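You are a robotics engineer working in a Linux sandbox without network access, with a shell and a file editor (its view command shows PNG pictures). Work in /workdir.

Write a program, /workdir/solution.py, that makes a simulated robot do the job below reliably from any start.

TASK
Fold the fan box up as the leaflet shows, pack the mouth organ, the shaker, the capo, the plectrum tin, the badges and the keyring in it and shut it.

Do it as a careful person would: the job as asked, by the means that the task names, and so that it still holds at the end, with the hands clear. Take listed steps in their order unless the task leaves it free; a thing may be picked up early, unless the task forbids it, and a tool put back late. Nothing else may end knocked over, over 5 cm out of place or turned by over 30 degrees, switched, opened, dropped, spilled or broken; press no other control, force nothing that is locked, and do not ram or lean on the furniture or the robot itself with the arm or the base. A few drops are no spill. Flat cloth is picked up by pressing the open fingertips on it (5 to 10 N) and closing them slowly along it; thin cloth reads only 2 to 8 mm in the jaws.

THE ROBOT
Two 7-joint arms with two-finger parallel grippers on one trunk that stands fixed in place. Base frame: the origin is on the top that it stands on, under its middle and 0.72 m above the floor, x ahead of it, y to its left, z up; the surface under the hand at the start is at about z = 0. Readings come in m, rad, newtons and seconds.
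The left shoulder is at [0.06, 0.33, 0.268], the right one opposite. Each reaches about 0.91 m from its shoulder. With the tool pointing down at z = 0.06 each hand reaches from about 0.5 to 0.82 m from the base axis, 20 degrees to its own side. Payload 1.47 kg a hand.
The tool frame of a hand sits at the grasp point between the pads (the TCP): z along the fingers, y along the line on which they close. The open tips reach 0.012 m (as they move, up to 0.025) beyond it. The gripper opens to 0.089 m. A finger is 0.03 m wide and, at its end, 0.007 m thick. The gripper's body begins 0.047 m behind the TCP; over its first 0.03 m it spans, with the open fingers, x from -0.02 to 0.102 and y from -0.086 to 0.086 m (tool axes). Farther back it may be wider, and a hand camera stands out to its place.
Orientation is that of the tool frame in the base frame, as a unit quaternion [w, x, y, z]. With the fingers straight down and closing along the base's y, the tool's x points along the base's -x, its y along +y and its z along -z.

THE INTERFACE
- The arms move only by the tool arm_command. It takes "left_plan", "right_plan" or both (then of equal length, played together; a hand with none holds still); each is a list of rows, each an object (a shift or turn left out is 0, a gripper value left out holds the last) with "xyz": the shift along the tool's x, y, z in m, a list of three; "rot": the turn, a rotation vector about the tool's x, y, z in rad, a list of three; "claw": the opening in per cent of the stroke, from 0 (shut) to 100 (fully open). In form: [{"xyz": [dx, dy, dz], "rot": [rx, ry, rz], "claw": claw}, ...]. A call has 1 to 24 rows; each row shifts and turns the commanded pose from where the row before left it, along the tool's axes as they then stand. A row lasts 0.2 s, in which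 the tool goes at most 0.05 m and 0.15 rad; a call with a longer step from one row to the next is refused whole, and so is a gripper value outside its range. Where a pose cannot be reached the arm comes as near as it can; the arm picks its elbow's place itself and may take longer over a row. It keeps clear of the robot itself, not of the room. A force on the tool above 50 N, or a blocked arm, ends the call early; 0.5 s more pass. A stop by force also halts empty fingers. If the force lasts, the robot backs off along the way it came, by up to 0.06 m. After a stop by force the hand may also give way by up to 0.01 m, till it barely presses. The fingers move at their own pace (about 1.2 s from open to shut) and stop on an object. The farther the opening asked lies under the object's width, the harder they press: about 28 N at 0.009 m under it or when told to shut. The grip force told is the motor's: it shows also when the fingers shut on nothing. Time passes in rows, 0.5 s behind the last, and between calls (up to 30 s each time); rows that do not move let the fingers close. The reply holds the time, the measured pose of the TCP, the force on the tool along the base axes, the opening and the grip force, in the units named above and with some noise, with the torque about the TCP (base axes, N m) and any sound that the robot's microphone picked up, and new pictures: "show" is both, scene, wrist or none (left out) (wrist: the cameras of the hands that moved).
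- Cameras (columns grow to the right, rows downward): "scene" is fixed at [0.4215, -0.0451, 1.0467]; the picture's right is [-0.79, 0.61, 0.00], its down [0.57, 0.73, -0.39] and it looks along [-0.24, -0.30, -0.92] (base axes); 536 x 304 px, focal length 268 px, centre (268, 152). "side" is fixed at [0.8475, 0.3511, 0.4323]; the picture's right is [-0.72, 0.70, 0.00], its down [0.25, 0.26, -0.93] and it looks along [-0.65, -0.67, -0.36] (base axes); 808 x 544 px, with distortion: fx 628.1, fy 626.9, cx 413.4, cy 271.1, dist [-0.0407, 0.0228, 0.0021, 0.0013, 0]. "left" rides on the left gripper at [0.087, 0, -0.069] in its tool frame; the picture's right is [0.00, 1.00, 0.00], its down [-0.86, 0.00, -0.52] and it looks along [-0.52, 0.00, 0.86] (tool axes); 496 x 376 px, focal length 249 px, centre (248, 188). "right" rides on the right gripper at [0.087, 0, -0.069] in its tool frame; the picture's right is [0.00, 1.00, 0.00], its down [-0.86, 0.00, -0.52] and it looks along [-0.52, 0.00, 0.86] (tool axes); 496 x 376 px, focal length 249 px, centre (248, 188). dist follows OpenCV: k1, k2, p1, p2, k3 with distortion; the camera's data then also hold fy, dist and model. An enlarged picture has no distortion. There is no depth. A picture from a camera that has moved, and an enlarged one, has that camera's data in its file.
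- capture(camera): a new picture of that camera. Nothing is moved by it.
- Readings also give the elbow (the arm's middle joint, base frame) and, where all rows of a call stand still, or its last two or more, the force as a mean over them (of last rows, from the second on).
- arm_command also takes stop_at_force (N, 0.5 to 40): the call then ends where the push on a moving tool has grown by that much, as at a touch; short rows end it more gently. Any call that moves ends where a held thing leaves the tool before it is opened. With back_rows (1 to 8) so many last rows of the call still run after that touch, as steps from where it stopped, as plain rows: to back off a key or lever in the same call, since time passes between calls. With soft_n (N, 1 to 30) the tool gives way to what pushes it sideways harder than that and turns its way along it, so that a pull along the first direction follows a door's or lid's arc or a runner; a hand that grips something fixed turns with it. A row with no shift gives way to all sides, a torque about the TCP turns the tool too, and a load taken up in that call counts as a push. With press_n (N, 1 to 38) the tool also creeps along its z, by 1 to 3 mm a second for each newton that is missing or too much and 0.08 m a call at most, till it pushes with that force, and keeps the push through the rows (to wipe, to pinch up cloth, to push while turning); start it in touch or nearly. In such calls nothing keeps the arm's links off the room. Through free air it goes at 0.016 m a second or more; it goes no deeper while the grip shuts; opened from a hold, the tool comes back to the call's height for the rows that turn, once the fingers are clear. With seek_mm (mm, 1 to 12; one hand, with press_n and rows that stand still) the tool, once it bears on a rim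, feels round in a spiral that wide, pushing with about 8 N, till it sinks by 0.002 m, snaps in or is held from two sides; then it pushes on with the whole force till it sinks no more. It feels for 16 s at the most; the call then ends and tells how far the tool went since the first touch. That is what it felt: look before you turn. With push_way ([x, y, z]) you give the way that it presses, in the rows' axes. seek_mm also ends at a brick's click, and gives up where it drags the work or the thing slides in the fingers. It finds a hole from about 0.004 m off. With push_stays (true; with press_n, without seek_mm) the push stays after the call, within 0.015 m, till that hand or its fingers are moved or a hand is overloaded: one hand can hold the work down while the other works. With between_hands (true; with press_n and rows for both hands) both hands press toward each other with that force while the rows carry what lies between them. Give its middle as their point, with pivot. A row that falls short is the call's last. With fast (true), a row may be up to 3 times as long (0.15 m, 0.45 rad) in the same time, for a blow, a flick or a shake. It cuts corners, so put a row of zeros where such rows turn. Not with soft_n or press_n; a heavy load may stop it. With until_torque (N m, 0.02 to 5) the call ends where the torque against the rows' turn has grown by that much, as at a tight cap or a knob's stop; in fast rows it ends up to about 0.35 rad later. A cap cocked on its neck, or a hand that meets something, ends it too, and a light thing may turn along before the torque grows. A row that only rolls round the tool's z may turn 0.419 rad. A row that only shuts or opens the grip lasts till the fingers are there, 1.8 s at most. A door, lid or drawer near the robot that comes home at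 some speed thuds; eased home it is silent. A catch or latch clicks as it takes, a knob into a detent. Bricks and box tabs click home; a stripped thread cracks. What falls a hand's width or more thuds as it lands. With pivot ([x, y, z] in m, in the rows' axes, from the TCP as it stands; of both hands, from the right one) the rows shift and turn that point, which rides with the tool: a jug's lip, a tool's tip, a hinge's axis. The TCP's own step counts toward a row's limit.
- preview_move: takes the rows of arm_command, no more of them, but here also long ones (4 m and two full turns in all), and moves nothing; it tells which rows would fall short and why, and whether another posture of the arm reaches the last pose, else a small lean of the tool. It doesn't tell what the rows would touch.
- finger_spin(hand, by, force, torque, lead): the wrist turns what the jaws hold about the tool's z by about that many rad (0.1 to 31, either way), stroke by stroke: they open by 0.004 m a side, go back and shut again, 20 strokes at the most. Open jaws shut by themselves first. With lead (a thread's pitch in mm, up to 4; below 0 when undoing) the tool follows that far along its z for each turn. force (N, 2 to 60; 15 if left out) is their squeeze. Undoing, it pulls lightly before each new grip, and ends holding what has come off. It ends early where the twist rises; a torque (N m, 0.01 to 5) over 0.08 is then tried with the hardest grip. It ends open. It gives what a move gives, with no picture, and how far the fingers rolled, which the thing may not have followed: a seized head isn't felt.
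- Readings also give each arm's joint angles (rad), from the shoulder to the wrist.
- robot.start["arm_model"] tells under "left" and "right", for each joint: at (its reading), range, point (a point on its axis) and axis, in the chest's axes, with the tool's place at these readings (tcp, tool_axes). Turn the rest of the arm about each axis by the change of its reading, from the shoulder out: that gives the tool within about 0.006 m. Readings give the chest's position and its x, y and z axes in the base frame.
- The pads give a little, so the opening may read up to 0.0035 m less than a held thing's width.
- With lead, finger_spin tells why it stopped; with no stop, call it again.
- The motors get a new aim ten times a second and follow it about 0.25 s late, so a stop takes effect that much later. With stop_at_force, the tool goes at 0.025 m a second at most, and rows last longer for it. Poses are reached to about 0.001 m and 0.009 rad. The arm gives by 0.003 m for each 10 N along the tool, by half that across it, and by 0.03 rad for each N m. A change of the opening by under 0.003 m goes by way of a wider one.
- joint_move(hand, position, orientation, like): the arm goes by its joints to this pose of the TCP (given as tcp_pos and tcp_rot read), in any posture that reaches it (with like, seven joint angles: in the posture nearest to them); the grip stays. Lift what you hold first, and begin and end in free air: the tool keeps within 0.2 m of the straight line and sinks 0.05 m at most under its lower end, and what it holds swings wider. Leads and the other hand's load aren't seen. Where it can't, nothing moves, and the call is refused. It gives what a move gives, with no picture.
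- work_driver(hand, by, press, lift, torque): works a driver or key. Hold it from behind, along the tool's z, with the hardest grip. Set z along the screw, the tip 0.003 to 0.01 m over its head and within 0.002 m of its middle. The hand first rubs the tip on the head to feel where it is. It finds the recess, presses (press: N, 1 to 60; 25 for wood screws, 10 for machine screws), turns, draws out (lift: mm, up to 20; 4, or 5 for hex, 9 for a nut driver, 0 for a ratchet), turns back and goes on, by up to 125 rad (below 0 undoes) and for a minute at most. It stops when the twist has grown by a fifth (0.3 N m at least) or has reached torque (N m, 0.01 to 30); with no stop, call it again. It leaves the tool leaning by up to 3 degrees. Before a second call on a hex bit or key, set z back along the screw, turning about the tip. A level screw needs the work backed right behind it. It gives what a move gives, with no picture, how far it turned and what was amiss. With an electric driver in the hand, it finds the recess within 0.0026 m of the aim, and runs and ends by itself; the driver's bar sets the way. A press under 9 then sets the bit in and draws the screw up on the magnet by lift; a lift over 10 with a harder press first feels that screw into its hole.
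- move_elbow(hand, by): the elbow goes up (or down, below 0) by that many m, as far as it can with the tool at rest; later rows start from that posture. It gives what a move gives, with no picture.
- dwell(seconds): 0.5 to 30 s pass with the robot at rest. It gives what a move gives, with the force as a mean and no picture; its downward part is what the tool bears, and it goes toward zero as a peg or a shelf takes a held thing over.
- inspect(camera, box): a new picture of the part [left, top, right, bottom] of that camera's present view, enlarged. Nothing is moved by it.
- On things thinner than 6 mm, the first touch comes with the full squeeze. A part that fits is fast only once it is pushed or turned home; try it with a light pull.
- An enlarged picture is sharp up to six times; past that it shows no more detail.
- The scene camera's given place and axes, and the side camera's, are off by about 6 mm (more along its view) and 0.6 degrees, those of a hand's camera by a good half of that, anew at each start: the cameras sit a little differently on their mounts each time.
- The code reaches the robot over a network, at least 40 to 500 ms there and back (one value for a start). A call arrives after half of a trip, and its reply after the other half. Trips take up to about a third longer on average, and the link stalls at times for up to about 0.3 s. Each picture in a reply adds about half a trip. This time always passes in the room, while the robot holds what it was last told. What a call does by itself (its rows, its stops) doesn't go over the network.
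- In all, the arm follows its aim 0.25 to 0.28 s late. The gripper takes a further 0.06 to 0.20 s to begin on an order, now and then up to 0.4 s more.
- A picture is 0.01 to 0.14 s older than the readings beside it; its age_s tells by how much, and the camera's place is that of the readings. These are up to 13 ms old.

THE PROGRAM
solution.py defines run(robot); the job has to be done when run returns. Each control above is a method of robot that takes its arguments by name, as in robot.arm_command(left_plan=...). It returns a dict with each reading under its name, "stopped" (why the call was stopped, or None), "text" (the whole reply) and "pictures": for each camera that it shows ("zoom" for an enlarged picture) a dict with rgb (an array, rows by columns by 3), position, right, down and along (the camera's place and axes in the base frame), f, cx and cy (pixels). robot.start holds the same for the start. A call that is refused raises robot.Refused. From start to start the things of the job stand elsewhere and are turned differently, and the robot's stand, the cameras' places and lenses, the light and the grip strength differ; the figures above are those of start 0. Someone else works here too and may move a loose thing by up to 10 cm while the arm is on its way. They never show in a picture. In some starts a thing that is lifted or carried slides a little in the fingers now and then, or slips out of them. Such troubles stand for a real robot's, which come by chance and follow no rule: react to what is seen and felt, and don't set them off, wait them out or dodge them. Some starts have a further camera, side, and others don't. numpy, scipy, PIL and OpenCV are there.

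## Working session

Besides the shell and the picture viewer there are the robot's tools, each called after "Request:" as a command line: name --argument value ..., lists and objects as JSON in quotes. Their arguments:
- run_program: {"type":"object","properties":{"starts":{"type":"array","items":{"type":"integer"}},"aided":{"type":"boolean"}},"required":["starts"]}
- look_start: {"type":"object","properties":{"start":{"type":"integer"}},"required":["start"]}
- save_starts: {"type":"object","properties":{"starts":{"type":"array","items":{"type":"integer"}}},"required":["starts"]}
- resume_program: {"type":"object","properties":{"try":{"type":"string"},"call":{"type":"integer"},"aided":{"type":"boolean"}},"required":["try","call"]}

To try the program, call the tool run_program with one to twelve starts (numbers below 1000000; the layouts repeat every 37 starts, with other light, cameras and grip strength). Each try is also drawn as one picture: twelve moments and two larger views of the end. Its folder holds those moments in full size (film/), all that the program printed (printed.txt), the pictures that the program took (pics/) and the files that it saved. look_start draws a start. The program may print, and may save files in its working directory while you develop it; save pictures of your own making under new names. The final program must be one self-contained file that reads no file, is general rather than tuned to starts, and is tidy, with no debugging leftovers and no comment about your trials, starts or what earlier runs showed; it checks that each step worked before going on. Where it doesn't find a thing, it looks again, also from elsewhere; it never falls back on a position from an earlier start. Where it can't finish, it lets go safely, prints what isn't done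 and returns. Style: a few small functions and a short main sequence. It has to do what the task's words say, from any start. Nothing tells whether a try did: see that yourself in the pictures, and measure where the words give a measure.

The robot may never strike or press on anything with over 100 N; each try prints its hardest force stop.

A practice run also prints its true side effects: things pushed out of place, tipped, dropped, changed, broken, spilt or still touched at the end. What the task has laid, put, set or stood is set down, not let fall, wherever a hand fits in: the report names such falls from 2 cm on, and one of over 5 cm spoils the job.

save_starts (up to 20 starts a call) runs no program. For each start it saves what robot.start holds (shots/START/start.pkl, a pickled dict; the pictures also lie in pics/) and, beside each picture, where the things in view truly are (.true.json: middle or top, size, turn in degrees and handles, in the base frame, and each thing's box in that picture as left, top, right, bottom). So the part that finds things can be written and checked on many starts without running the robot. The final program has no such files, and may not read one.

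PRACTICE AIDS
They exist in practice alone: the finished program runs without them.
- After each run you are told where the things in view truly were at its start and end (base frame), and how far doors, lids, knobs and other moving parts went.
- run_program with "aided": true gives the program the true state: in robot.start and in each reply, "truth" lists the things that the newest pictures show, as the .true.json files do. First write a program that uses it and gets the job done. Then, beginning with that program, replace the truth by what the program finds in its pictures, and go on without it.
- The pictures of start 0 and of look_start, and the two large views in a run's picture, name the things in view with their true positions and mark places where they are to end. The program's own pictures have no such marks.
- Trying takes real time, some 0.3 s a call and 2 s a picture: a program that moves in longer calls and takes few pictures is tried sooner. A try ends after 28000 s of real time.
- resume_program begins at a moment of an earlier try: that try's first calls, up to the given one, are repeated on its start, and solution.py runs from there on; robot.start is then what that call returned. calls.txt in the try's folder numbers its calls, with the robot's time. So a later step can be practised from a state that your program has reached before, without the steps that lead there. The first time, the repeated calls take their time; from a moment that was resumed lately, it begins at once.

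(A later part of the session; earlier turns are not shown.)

View /workdir/pics/m.png

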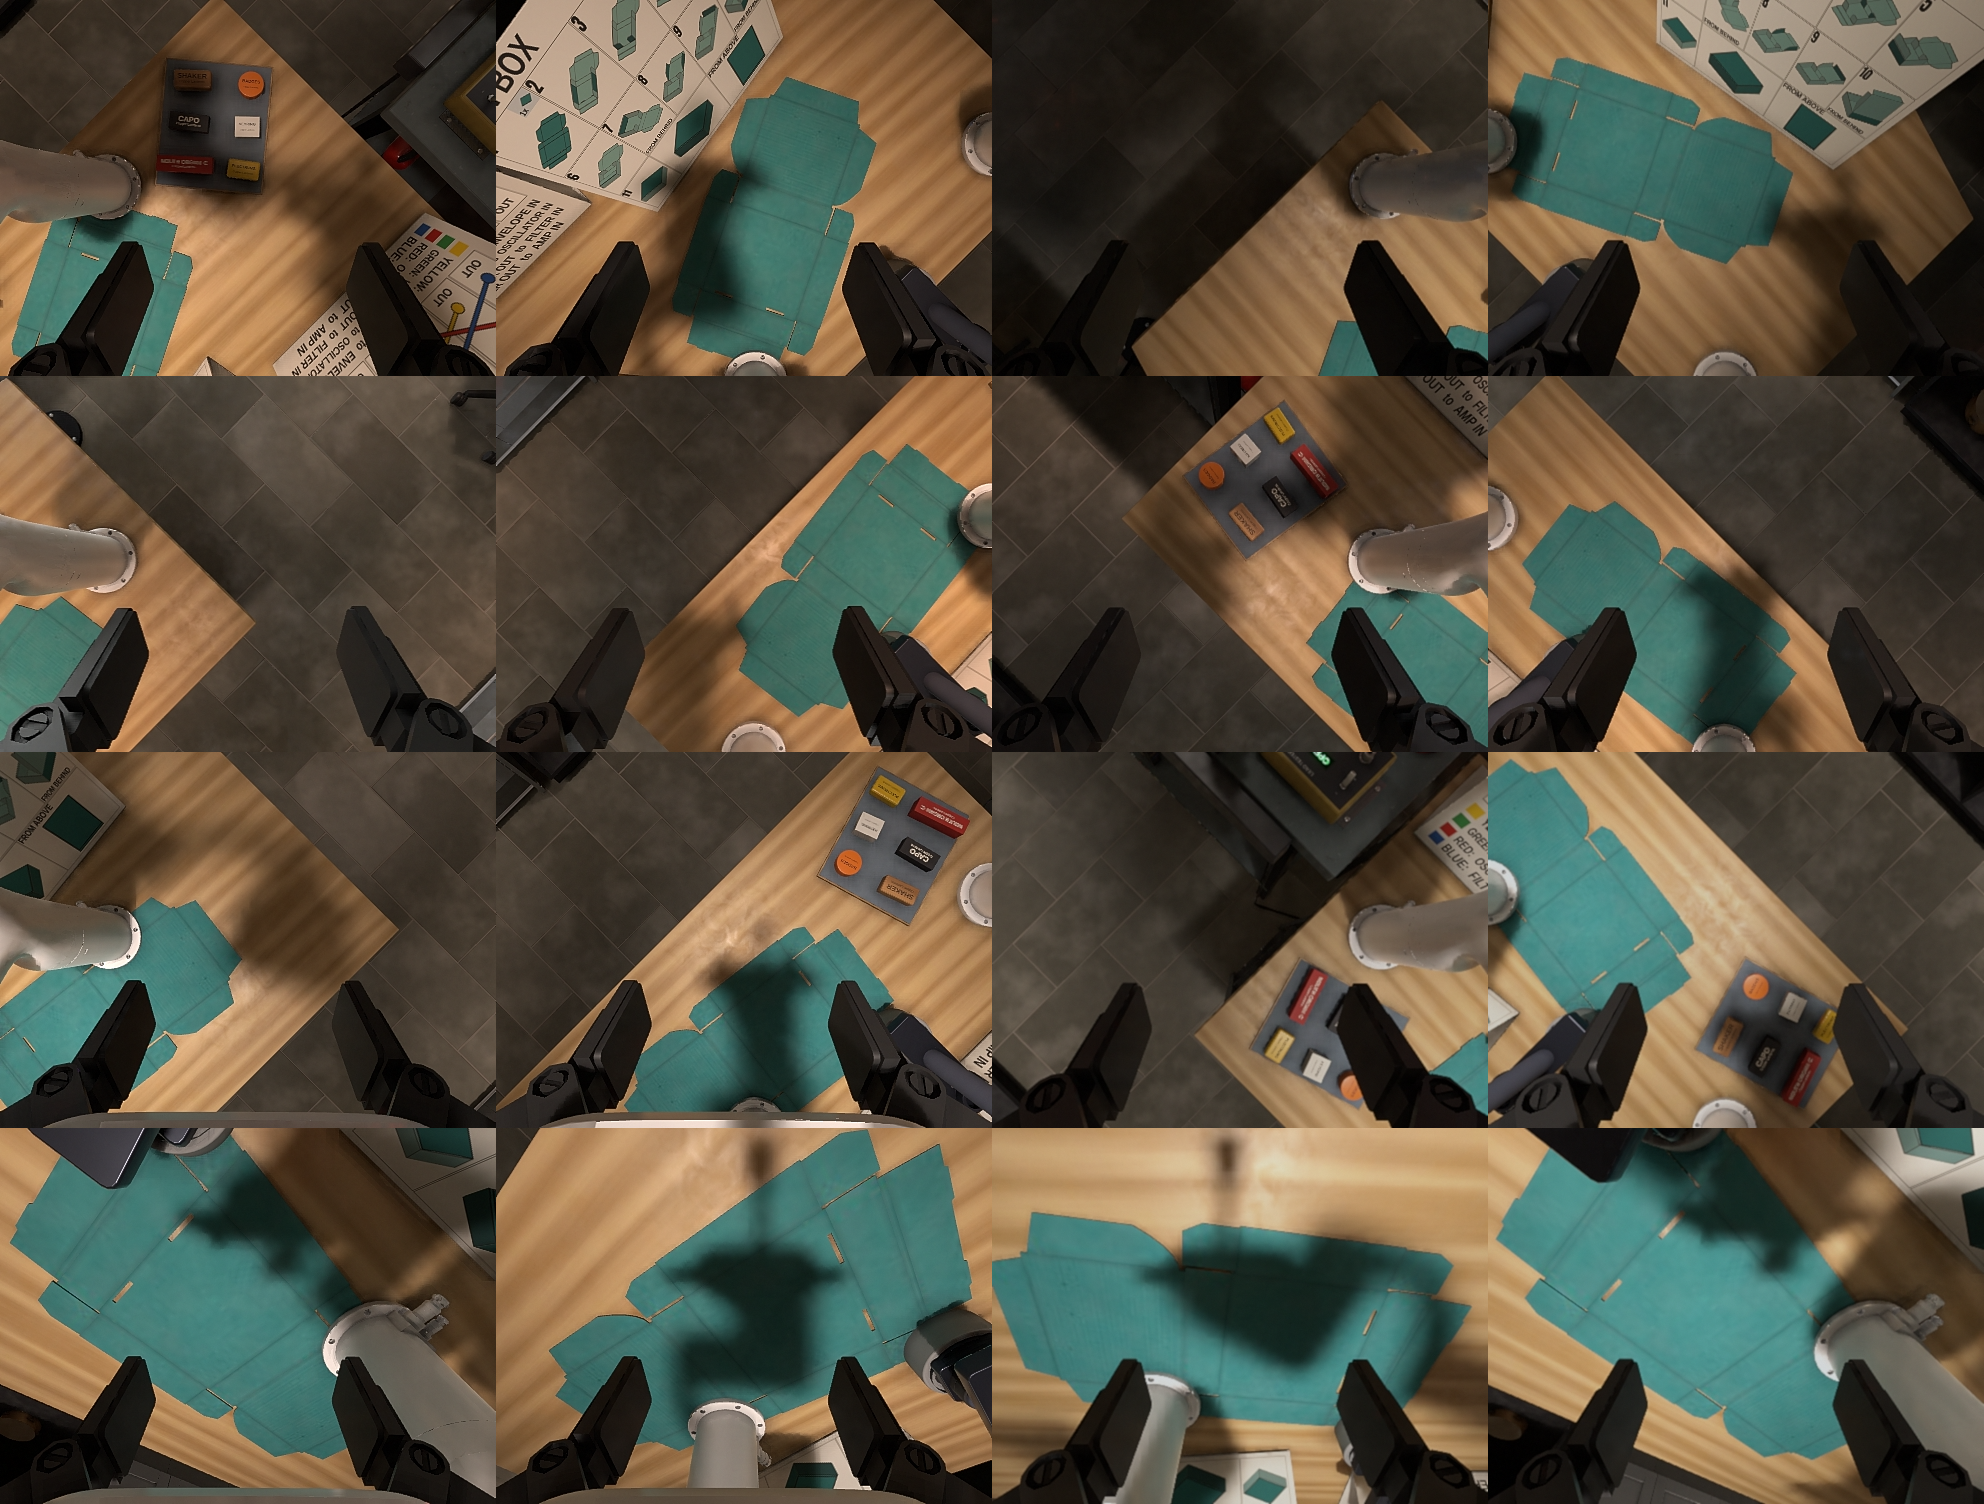

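View /workdir/pics/m2.png

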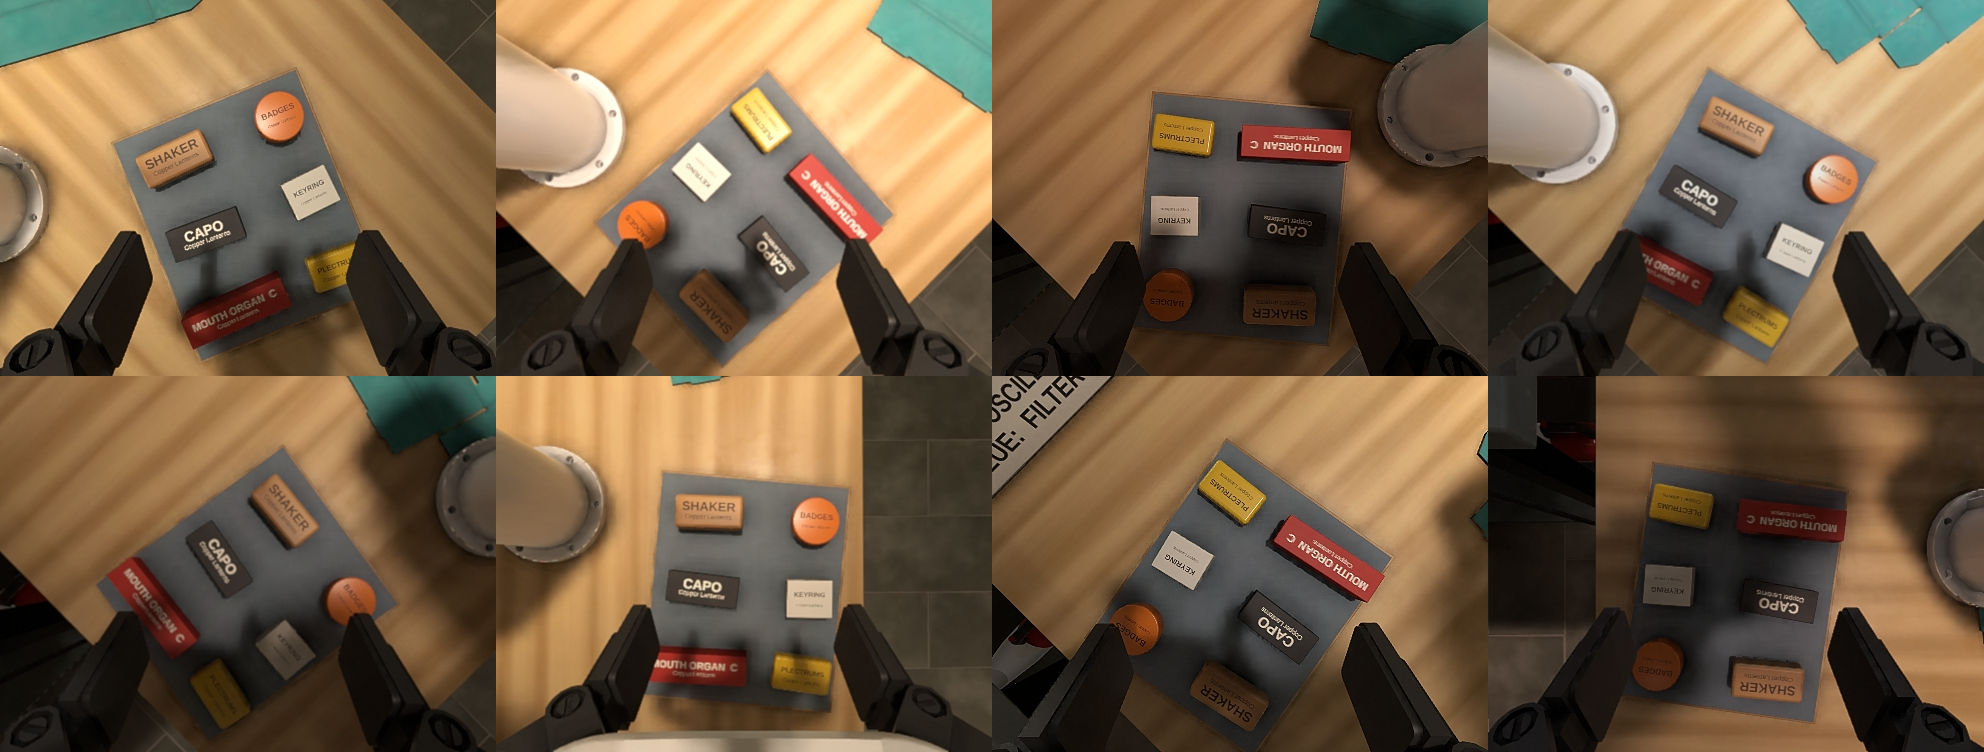

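```bash
cd /workdir; ls; ls dev; wc -l dev/core.py dev/fold.py dev/pack.py dev/shut.py dev/aid.py; cat dev/core.py
```

```text
dev
keep
last.sh
mk.sh
montage.py
pics
runs
shots
solution.py
start0
tab.py
tab2.py
aid.py
core.py
e1.py
e10.py
e11.py
e12.py
e13.py
e14.py
e15.py
e16.py
e17.py
e18.py
e19.py
e2.py
e20.py
e21.py
e22.py
e23.py
e24.py
e25.py
e26.py
e3.py
e30.py
e4.py
e5.py
e6.py
e7.py
e8.py
e9.py
fold.py
lib0.py
pack.py
shut.py
t_feas.py
t_guard.py
t_map.py
t_out.py
t_out2.py
t_p2.py
t_reach.py
t_rect.py
  363 dev/core.py
  306 dev/fold.py
   31 dev/pack.py
   61 dev/shut.py
   53 dev/aid.py
  814 total
import re
import numpy as np
import cv2
from scipy.spatial.transform import Rotation
from scipy.optimize import least_squares
from collections import namedtuple

HANDS = ('left', 'right')
X, Y, Z = np.eye(3)
OPEN = 0.0888
Pose = namedtuple('Pose', 'p R o')


class Trouble(Exception):
    """A step that could not be done."""


# ---------------------------------------------------------------- geometry

def unit(v):
    return np.asarray(v, float) / np.linalg.norm(v)


def turn(axis, degrees):
    return Rotation.from_rotvec(unit(axis) * np.radians(degrees)).as_matrix()


def rotvec(R):
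    return Rotation.from_matrix(R).as_rotvec()


def sin(degrees):
    return np.sin(np.radians(degrees))


def cos(degrees):
    return np.cos(np.radians(degrees))


def down(camera_side, lean_to=X, lean=0):
    """Fingers down, the hand camera on the given side, the hand leaning toward lean_to."""
    R = np.column_stack([unit(camera_side), np.cross(-Z, unit(camera_side)), -Z])
    return turn(np.cross(Z, lean_to), lean) @ R


def tip(o):
    """How far the fingertips reach beyond the TCP at opening o."""
    return np.sqrt(0.055 ** 2 - (o / 2 - 0.009) ** 2) - 0.02974


def tips_at(point, R, o=0.0, pad=None):
    """The pose with the lowest fingertip corner at the point's height. The middle between the
    tips lies over the point or, with pad, the gripping edge of the finger on that side."""
    side = 0 if pad is None else np.sign(R[:, 1] @ pad)
    p = point - R @ [0, side * o / 2, tip(o)]
    p[2] = point[2] - (R[2, 2] * tip(o) - abs(R[2, 0]) * 0.014 - abs(R[2, 1]) * (o / 2 + 0.006))
    return Pose(p, R, o)


def moved(pose, by):
    return pose._replace(p=pose.p + by)


def lifted(pose, z=0.15):
    """The pose drawn back along the fingers to a height at which the hand travels."""
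    return pose._replace(p=pose.p + pose.R[:, 2] * max(0, z - pose.p[2]) / pose.R[2, 2])


class Frame:
    """A place and a turn on the desk."""

    def __init__(self, x, y, yaw):
        self.c, self.yaw, self.R = np.array([x, y, 0.0]), yaw, turn(Z, yaw)

    def point(self, p):
        return np.asarray(p) @ self.R.T + self.c

    def local(self, p):
        return (np.asarray(p) - self.c) @ self.R

    def pose(self, pose):
        return Pose(self.point(pose.p), self.R @ pose.R, pose.o)

    def __repr__(self):
        return '(%.4f, %.4f, %.1f deg)' % (self.c[0], self.c[1], self.yaw)


# ---------------------------------------------------------------- arm model

class ArmModel:
    """Kinematics of one arm and balls that enclose it, for many postures at once."""

    def __init__(self, start, hand):
        model, chest = start['arm_model'][hand], np.array(start['chest position'])
        self.q0, (self.low, self.high) = np.array(model['at']), np.array(model['range']).T
        self.points, self.axes = np.array(model['point']) + chest, np.array([unit(a) for a in model['axis']])
        self.tcp, self.R0 = np.array(model['tcp']) + chest, np.array(model['tool_axes']).T
        self.cross = np.array([np.cross(a, np.eye(3)).T for a in self.axes])
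        self.foot = self.points[0] * [1, 1, 0]

    def forward(self, q):
        R, t = np.tile(np.eye(3), (len(q), 1, 1)), np.zeros((len(q), 3))
        points, axes = [], []
        for point, axis, K, a in zip(self.points, self.axes, self.cross, (q - self.q0).T[:, :, None, None]):
            points.append(R @ point + t)
            axes.append(R @ axis)
            R = R @ (np.eye(3) + np.sin(a) * K + (1 - np.cos(a)) * (K @ K))
            t = points[-1] - R @ point
        return R @ self.tcp + t, R @ self.R0, np.stack(points, 1), np.stack(axes, 1)

    def natural(self, p, R):
        """Elbow-up postures near the given poses, from which to solve."""
        wrist = p - 0.2 * R[:, :, 2] - self.foot
        q = np.tile([0, 0.2, 0, 2.0, 0, 0.9, 0], (len(p), 1))
        q[:, 0] = np.sign(self.axes[0, 2]) * np.arctan2(wrist[:, 1], wrist[:, 0])
        _, now, _, axes = self.forward(q)
        d = now.transpose(0, 2, 1) @ R
        q[:, 6] = np.arctan2(d[:, 1, 0] - d[:, 0, 1], d[:, 0, 0] + d[:, 1, 1]) * np.sign(axes[0, 6] @ now[0, :, 2])
        return np.clip(q, self.low, self.high)

    def solve(self, p, R, q, rounds):
        """Postures for the poses, and how much room each has to its limits (below 0: not reached)."""
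        for _ in range(rounds):
            x, now, points, axes = self.forward(q)
            error = np.hstack([p - x, 0.3 * rotvec(R @ now.transpose(0, 2, 1))])
            size = np.linalg.norm(error, axis=1, keepdims=True)
            J = np.concatenate([np.cross(axes, x[:, None] - points), 0.3 * axes], 2)
            JJ = J.transpose(0, 2, 1) @ J
            step = J @ np.linalg.solve(JJ + 1e-4 * np.eye(6), (error * np.minimum(1, 0.15 / (size + 1e-9)))[..., None])
            q = np.clip(q + step[..., 0], self.low, self.high)
        to_limit = np.minimum(q - self.low, self.high - q).min(1)
        room = np.minimum(0.2 * (to_limit - 0.04), np.sqrt(np.linalg.eigvalsh(JJ)[:, 0].clip(0)) - 0.025)
        return q, np.where(size[:, 0] < 0.001, room, -0.02 - size[:, 0])

    def balls(self, q, o):
        """Centres and radii; the first HAND_BALLS belong to the hand."""
        x, R, points, _ = self.forward(q)
        local = np.tile(HAND[:, :3], (len(q), 1, 1))
        local[:, :4, 1] += np.outer(o, [0.5, -0.5, 0.37, -0.37])
        shoulder, elbow, wrist = points[:, 1], points[:, 3], points[:, 5]
        arm = [wrist + (elbow - wrist) * t for t in (0, 0.25, 0.5, 0.75, 1)]
        arm += [elbow + (shoulder - elbow) * t for t in (0.33, 0.67)]
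        centres = np.concatenate([x[:, None] + local @ R.transpose(0, 2, 1), np.stack(arm, 1)], 1)
        return centres, np.r_[HAND[:, 3], 0.07, 0.065, 0.06, 0.07, 0.085, 0.08, 0.08]

    def column(self, shoulder):
        return np.array([[*self.foot[:2], z, r] for z, r in ((0.02, 0.065), (0.08, 0.06), (0.14, 0.06), (0.2, 0.07), (0.27, shoulder))])


HAND = np.array([[0, 0.005, 0, 0.018], [0, -0.005, 0, 0.018], [0, 0.03, -0.05, 0.025], [0, -0.03, -0.05, 0.025],
                 [0, 0.022, -0.08, 0.035], [0, -0.022, -0.08, 0.035], [0.087, 0, -0.069, 0.026], [-0.045, 0, -0.1, 0.026],
                 [0, 0, -0.125, 0.048], [0, 0, -0.17, 0.047], [0, 0, -0.215, 0.048], [0, 0, -0.26, 0.052]])
MAST = np.array([[0, 0, 0.03, 0.06], [0, 0, 0.08, 0.055], [0.05, 0, 0.11, 0.035]]
                + [[0.03 - 0.2 * (z - 0.12), 0, z, 0.028] for z in np.arange(0.15, 0.8, 0.04)])


def gap(centres, radii, others, other_radii):
    """The least distance between two sets of balls, over their last axis."""
    d = np.linalg.norm(centres[..., :, None, :] - others[..., None, :, :], axis=-1)
    return (d - radii[:, None] - other_radii).min((-1, -2))


Plan = namedtuple('Plan', 'hand index q room')


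class Planner:
    """Chooses among ways of doing a move the one that leaves the arms most room."""
    ENOUGH = 0.035

    def __init__(self, start):
        self.arms = {hand: ArmModel(start, hand) for hand in HANDS}
        self.things = np.zeros((0, 4))

    def rate(self, hand, paths):
        """For equally long lists of poses: first postures, room, and the balls along each."""
        arm, other = self.arms[hand], self.arms[other_hand(hand)]
        fixed, own = np.vstack([MAST, other.column(0.12), self.things]), arm.column(0.095)
        q, first, room, swept = None, None, np.inf, []
        for poses in zip(*paths):
            p, R, o = (np.array(v) for v in zip(*poses))
            q, free = arm.solve(p, R, arm.natural(p, R), 14) if q is None else arm.solve(p, R, q, 6)
            first = q if first is None else first
            centres, radii = arm.balls(q, o)
            n = len(HAND) + 1
            room = np.minimum(np.minimum(room, free), np.minimum(gap(centres, radii, fixed[:, :3], fixed[:, 3]),
                                                                 gap(centres[:, :n], radii[:n], own[:, :3], own[:, 3])))
            swept.append(centres)
        return first, room, swept, radii

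    def alone(self, paths, costs=0.0, hands=HANDS):
        best = []
        for hand in hands:
            q, room, _, _ = self.rate(hand, paths)
            score = np.minimum(room, self.ENOUGH) + 0.02 * room - costs
            best.append((score.max(), Plan(hand, score.argmax(), q[score.argmax()], room[score.argmax()])))
        return max(best, key=lambda b: b[0])[1]

    def together(self, work, hold, costs=0.0, shared=1):
        """The best working path for one hand with a holding path for the other; costs[work, hold]."""
        best, costs = [], costs + np.zeros((len(work), len(hold)))
        for hand in HANDS:
            qw, room_w, balls_w, radii_w = self.rate(hand, work)
            qh, room_h, balls_h, radii_h = self.rate(other_hand(hand), hold)
            balls_w, radii_w = np.concatenate(balls_w, 1), np.tile(radii_w, len(balls_w))
            balls_h, radii_h = np.concatenate(balls_h[-shared:], 1), np.tile(radii_h, shared)
            room = np.minimum.outer(room_w, room_h)
            for i in np.flatnonzero(room_w > -0.02):
                j = (room_h > -0.02) & np.isfinite(costs[i])
                room[i, j] = np.minimum(room[i, j], gap(balls_h[j], radii_h, balls_w[i], radii_w))
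            score = np.minimum(room, self.ENOUGH) + 0.02 * room - costs
            i, j = np.unravel_index(score.argmax(), score.shape)
            best.append((score[i, j], Plan(hand, i, qw[i], room[i, j]), Plan(other_hand(hand), j, qh[j], room[i, j])))
        return max(best, key=lambda b: b[0])[1:]


def other_hand(hand):
    return HANDS[hand == 'left']


# ---------------------------------------------------------------- moving

class Arms:
    """Moves the hands through poses in the base frame and keeps the newest readings."""

    def __init__(self, robot):
        self.robot, self.reading, self.planner = robot, robot.start, Planner(robot.start)
        self.aim = {hand: self.pose(hand) for hand in HANDS}
        self.parked, self.heard = set(), []

    def call(self, control, **arguments):
        reply = getattr(self.robot, control)(**arguments)
        if 'left_tcp_pos' in reply:
            self.reading = reply
        self.heard += re.findall(r'\w+', ' '.join(re.findall(r'heard: (.*)', reply['text'])))
        return reply

    def pose(self, hand):
        w, x, y, z = self.reading[hand + '_tcp_rot']
        return Pose(np.array(self.reading[hand + '_tcp_pos']), Rotation.from_quat([x, y, z, w]).as_matrix(),
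                    self.reading[hand + '_opening'])

    def force(self, hand):
        return np.array(self.reading.get(hand + '_mean force', self.reading[hand + '_wrist_force']))

    def rows(self, hand, poses, step, rest):
        rows, ends, now = [], [], self.aim[hand]
        for pose in poses:
            w = rotvec(now.R.T @ pose.R)
            n = max(1, int(np.ceil(max(np.linalg.norm(pose.p - now.p) / step, np.linalg.norm(w) / 0.13) - 1e-6)))
            part, shift = Rotation.from_rotvec(w / n).as_matrix(), (pose.p - now.p) / n
            for _ in range(n):
                rows.append({'xyz': (now.R.T @ shift).tolist(), 'rot': (w / n).tolist()})
                if pose.o is not None and pose.o != now.o:
                    rows[-1]['claw'] = float(np.clip(100 * pose.o / OPEN, 0, 100))
                now = Pose(now.p + shift, now.R @ part, now.o if pose.o is None else pose.o)
                ends.append(now)
        return rows + [{'xyz': [0, 0, 0]}] * rest, ends + [now] * rest

    def move(self, hand, poses, step=0.03, rest=0, carrying=False, **options):
        """Goes through the poses; returns why it stopped early, if it did."""
        self.parked.discard(hand)
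        rows, ends = self.rows(hand, [poses] if isinstance(poses, Pose) else poses, step, rest)
        while rows:
            reply = self.call('arm_command', **{hand + '_plan': rows[:24]}, **options)
            self.aim[hand], why = ends[:24][-1], reply['stopped']
            if not why and 'short by' not in reply['text']:
                rows, ends = rows[24:], ends[24:]
                continue
            self.aim[hand] = self.pose(hand)._replace(o=None)
            log('  stop', hand, why or [l for l in reply['text'].split('\n') if 'short' in l])
            if carrying or 'left the tool' not in (why or ''):
                return why or 'fell short'
            row = re.search(r'row (\d+)', why)
            rows, ends = self.rows(hand, ends[int(row.group(1)) - 1 if row else len(ends[:24]) - 1:], step, 0)

    def go(self, hand, poses, **options):
        """A move that has to reach its end."""
        why = self.move(hand, poses, **options)
        if why:
            raise Trouble('the %s hand was stopped (%s)' % (hand, why))

    def follow(self, hand, poses, along, lag=0.0):
        """Goes from pose to pose and makes up for how far the arm gives in the direction along."""
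        for pose in poses:
            self.go(hand, moved(pose, lag * along), step=0.01, rest=2)
            lag = np.clip(lag + along @ (pose.p - self.pose(hand).p), -0.012, 0.012)
            if np.linalg.norm(self.force(hand)) > 28:
                raise Trouble('the card jams under the %s hand' % hand)
        return lag

    def shift(self, hand, by, **options):
        self.go(hand, self.aim[hand]._replace(p=self.aim[hand].p + by), **options)

    def grip(self, hand, o):
        self.call('arm_command', **{hand + '_plan': [{'claw': float(np.clip(100 * o / OPEN, 0, 100))}]})
        self.aim[hand] = self.aim[hand]._replace(o=o)
        return self.reading[hand + '_opening']

    def rise(self, hand, z=0.15):
        if self.aim[hand].p[2] < z - 0.012:
            self.go(hand, lifted(self.aim[hand], z), step=0.04)

    def swing(self, hand, pose, like):
        """By the joints, through free air."""
        x, y, z, w = Rotation.from_matrix(pose.R).as_quat().tolist()
        reply = self.call('joint_move', hand=hand, position=pose.p.tolist(), orientation=[w, x, y, z], like=like.tolist())
        self.parked.discard(hand)
        self.aim[hand] = pose._replace(o=self.aim[hand].o)
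        if reply['stopped']:
            self.aim[hand] = self.pose(hand)._replace(o=None)
            raise Trouble('the %s hand was stopped (%s)' % (hand, reply['stopped']))

    def over(self, plan, pose):
        """Brings the hand above the pose, in the planned posture and with the pose's opening."""
        self.rise(plan.hand)
        if self.in_way(plan.hand, plan.q):
            self.park(plan.hand)
            log('  via park', self.in_way(plan.hand, plan.q))
        self.swing(plan.hand, lifted(pose), plan.q)
        if pose.o is not None and pose.o != self.aim[plan.hand].o:
            self.grip(plan.hand, pose.o)

    def park(self, hand):
        if hand not in self.parked:
            side = 1 if hand == 'left' else -1
            arm, p = self.planner.arms[hand], np.array([[0.33, side * 0.48, 0.36]])
            R = down(turn(Z, side * 27) @ X)[None]
            like, _ = arm.solve(p, R, arm.natural(p, R), 14)
            like[0, 6] = self.joints(hand)[6]
            self.rise(hand)
            self.swing(hand, Pose(p[0], arm.forward(like)[1][0], None), like[0])
            self.parked.add(hand)

    def settle(self, hand, pose, **options):
        """Goes to a pose in free air and takes up the small error with which it is reached."""
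        self.go(hand, pose, rest=3, **options)
        self.aim[hand] = self.pose(hand)._replace(o=self.aim[hand].o)

    def press(self, hand, pose, push):
        """Sets the fingertips down at the pose and leaves them pushing with the force push."""
        self.settle(hand, lifted(pose, pose.p[2] + 0.008))
        idle, give = self.force(hand), np.array([0.0004, 0.0004, 0.00045])
        self.go(hand, [pose, pose._replace(p=pose.p + give * push * 0.9 - self.to_shoulder(hand) * push[2] * 0.00013)], step=0.0025, rest=2)
        for _ in range(6):
            missing = push + self.force(hand) - idle
            if np.linalg.norm(missing) < 3 - 0.1 * push[2]:
                return
            self.shift(hand, np.clip(give * missing, -0.007, 0.007), step=0.0025, rest=2)
        raise Trouble('the %s hand finds no hold on the card' % hand)

    def in_way(self, hand, q):
        """Whether the other arm stands where this one passes on its way to the posture q."""
        other = other_hand(hand)
        way = np.linspace(self.joints(hand), q, 12)
        centres, radii = self.planner.arms[hand].balls(way, np.full(len(way), self.pose(hand).o))
        others, other_radii = self.planner.arms[other].balls(self.joints(other)[None], [self.pose(other).o])
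        return gap(centres, radii, others, other_radii).min() < 0.004

    def to_shoulder(self, hand):
        return unit((self.planner.arms[hand].foot - self.aim[hand].p) * [1, 1, 0])

    def joints(self, hand):
        return np.array(self.reading[hand + '_joint angles'])
```

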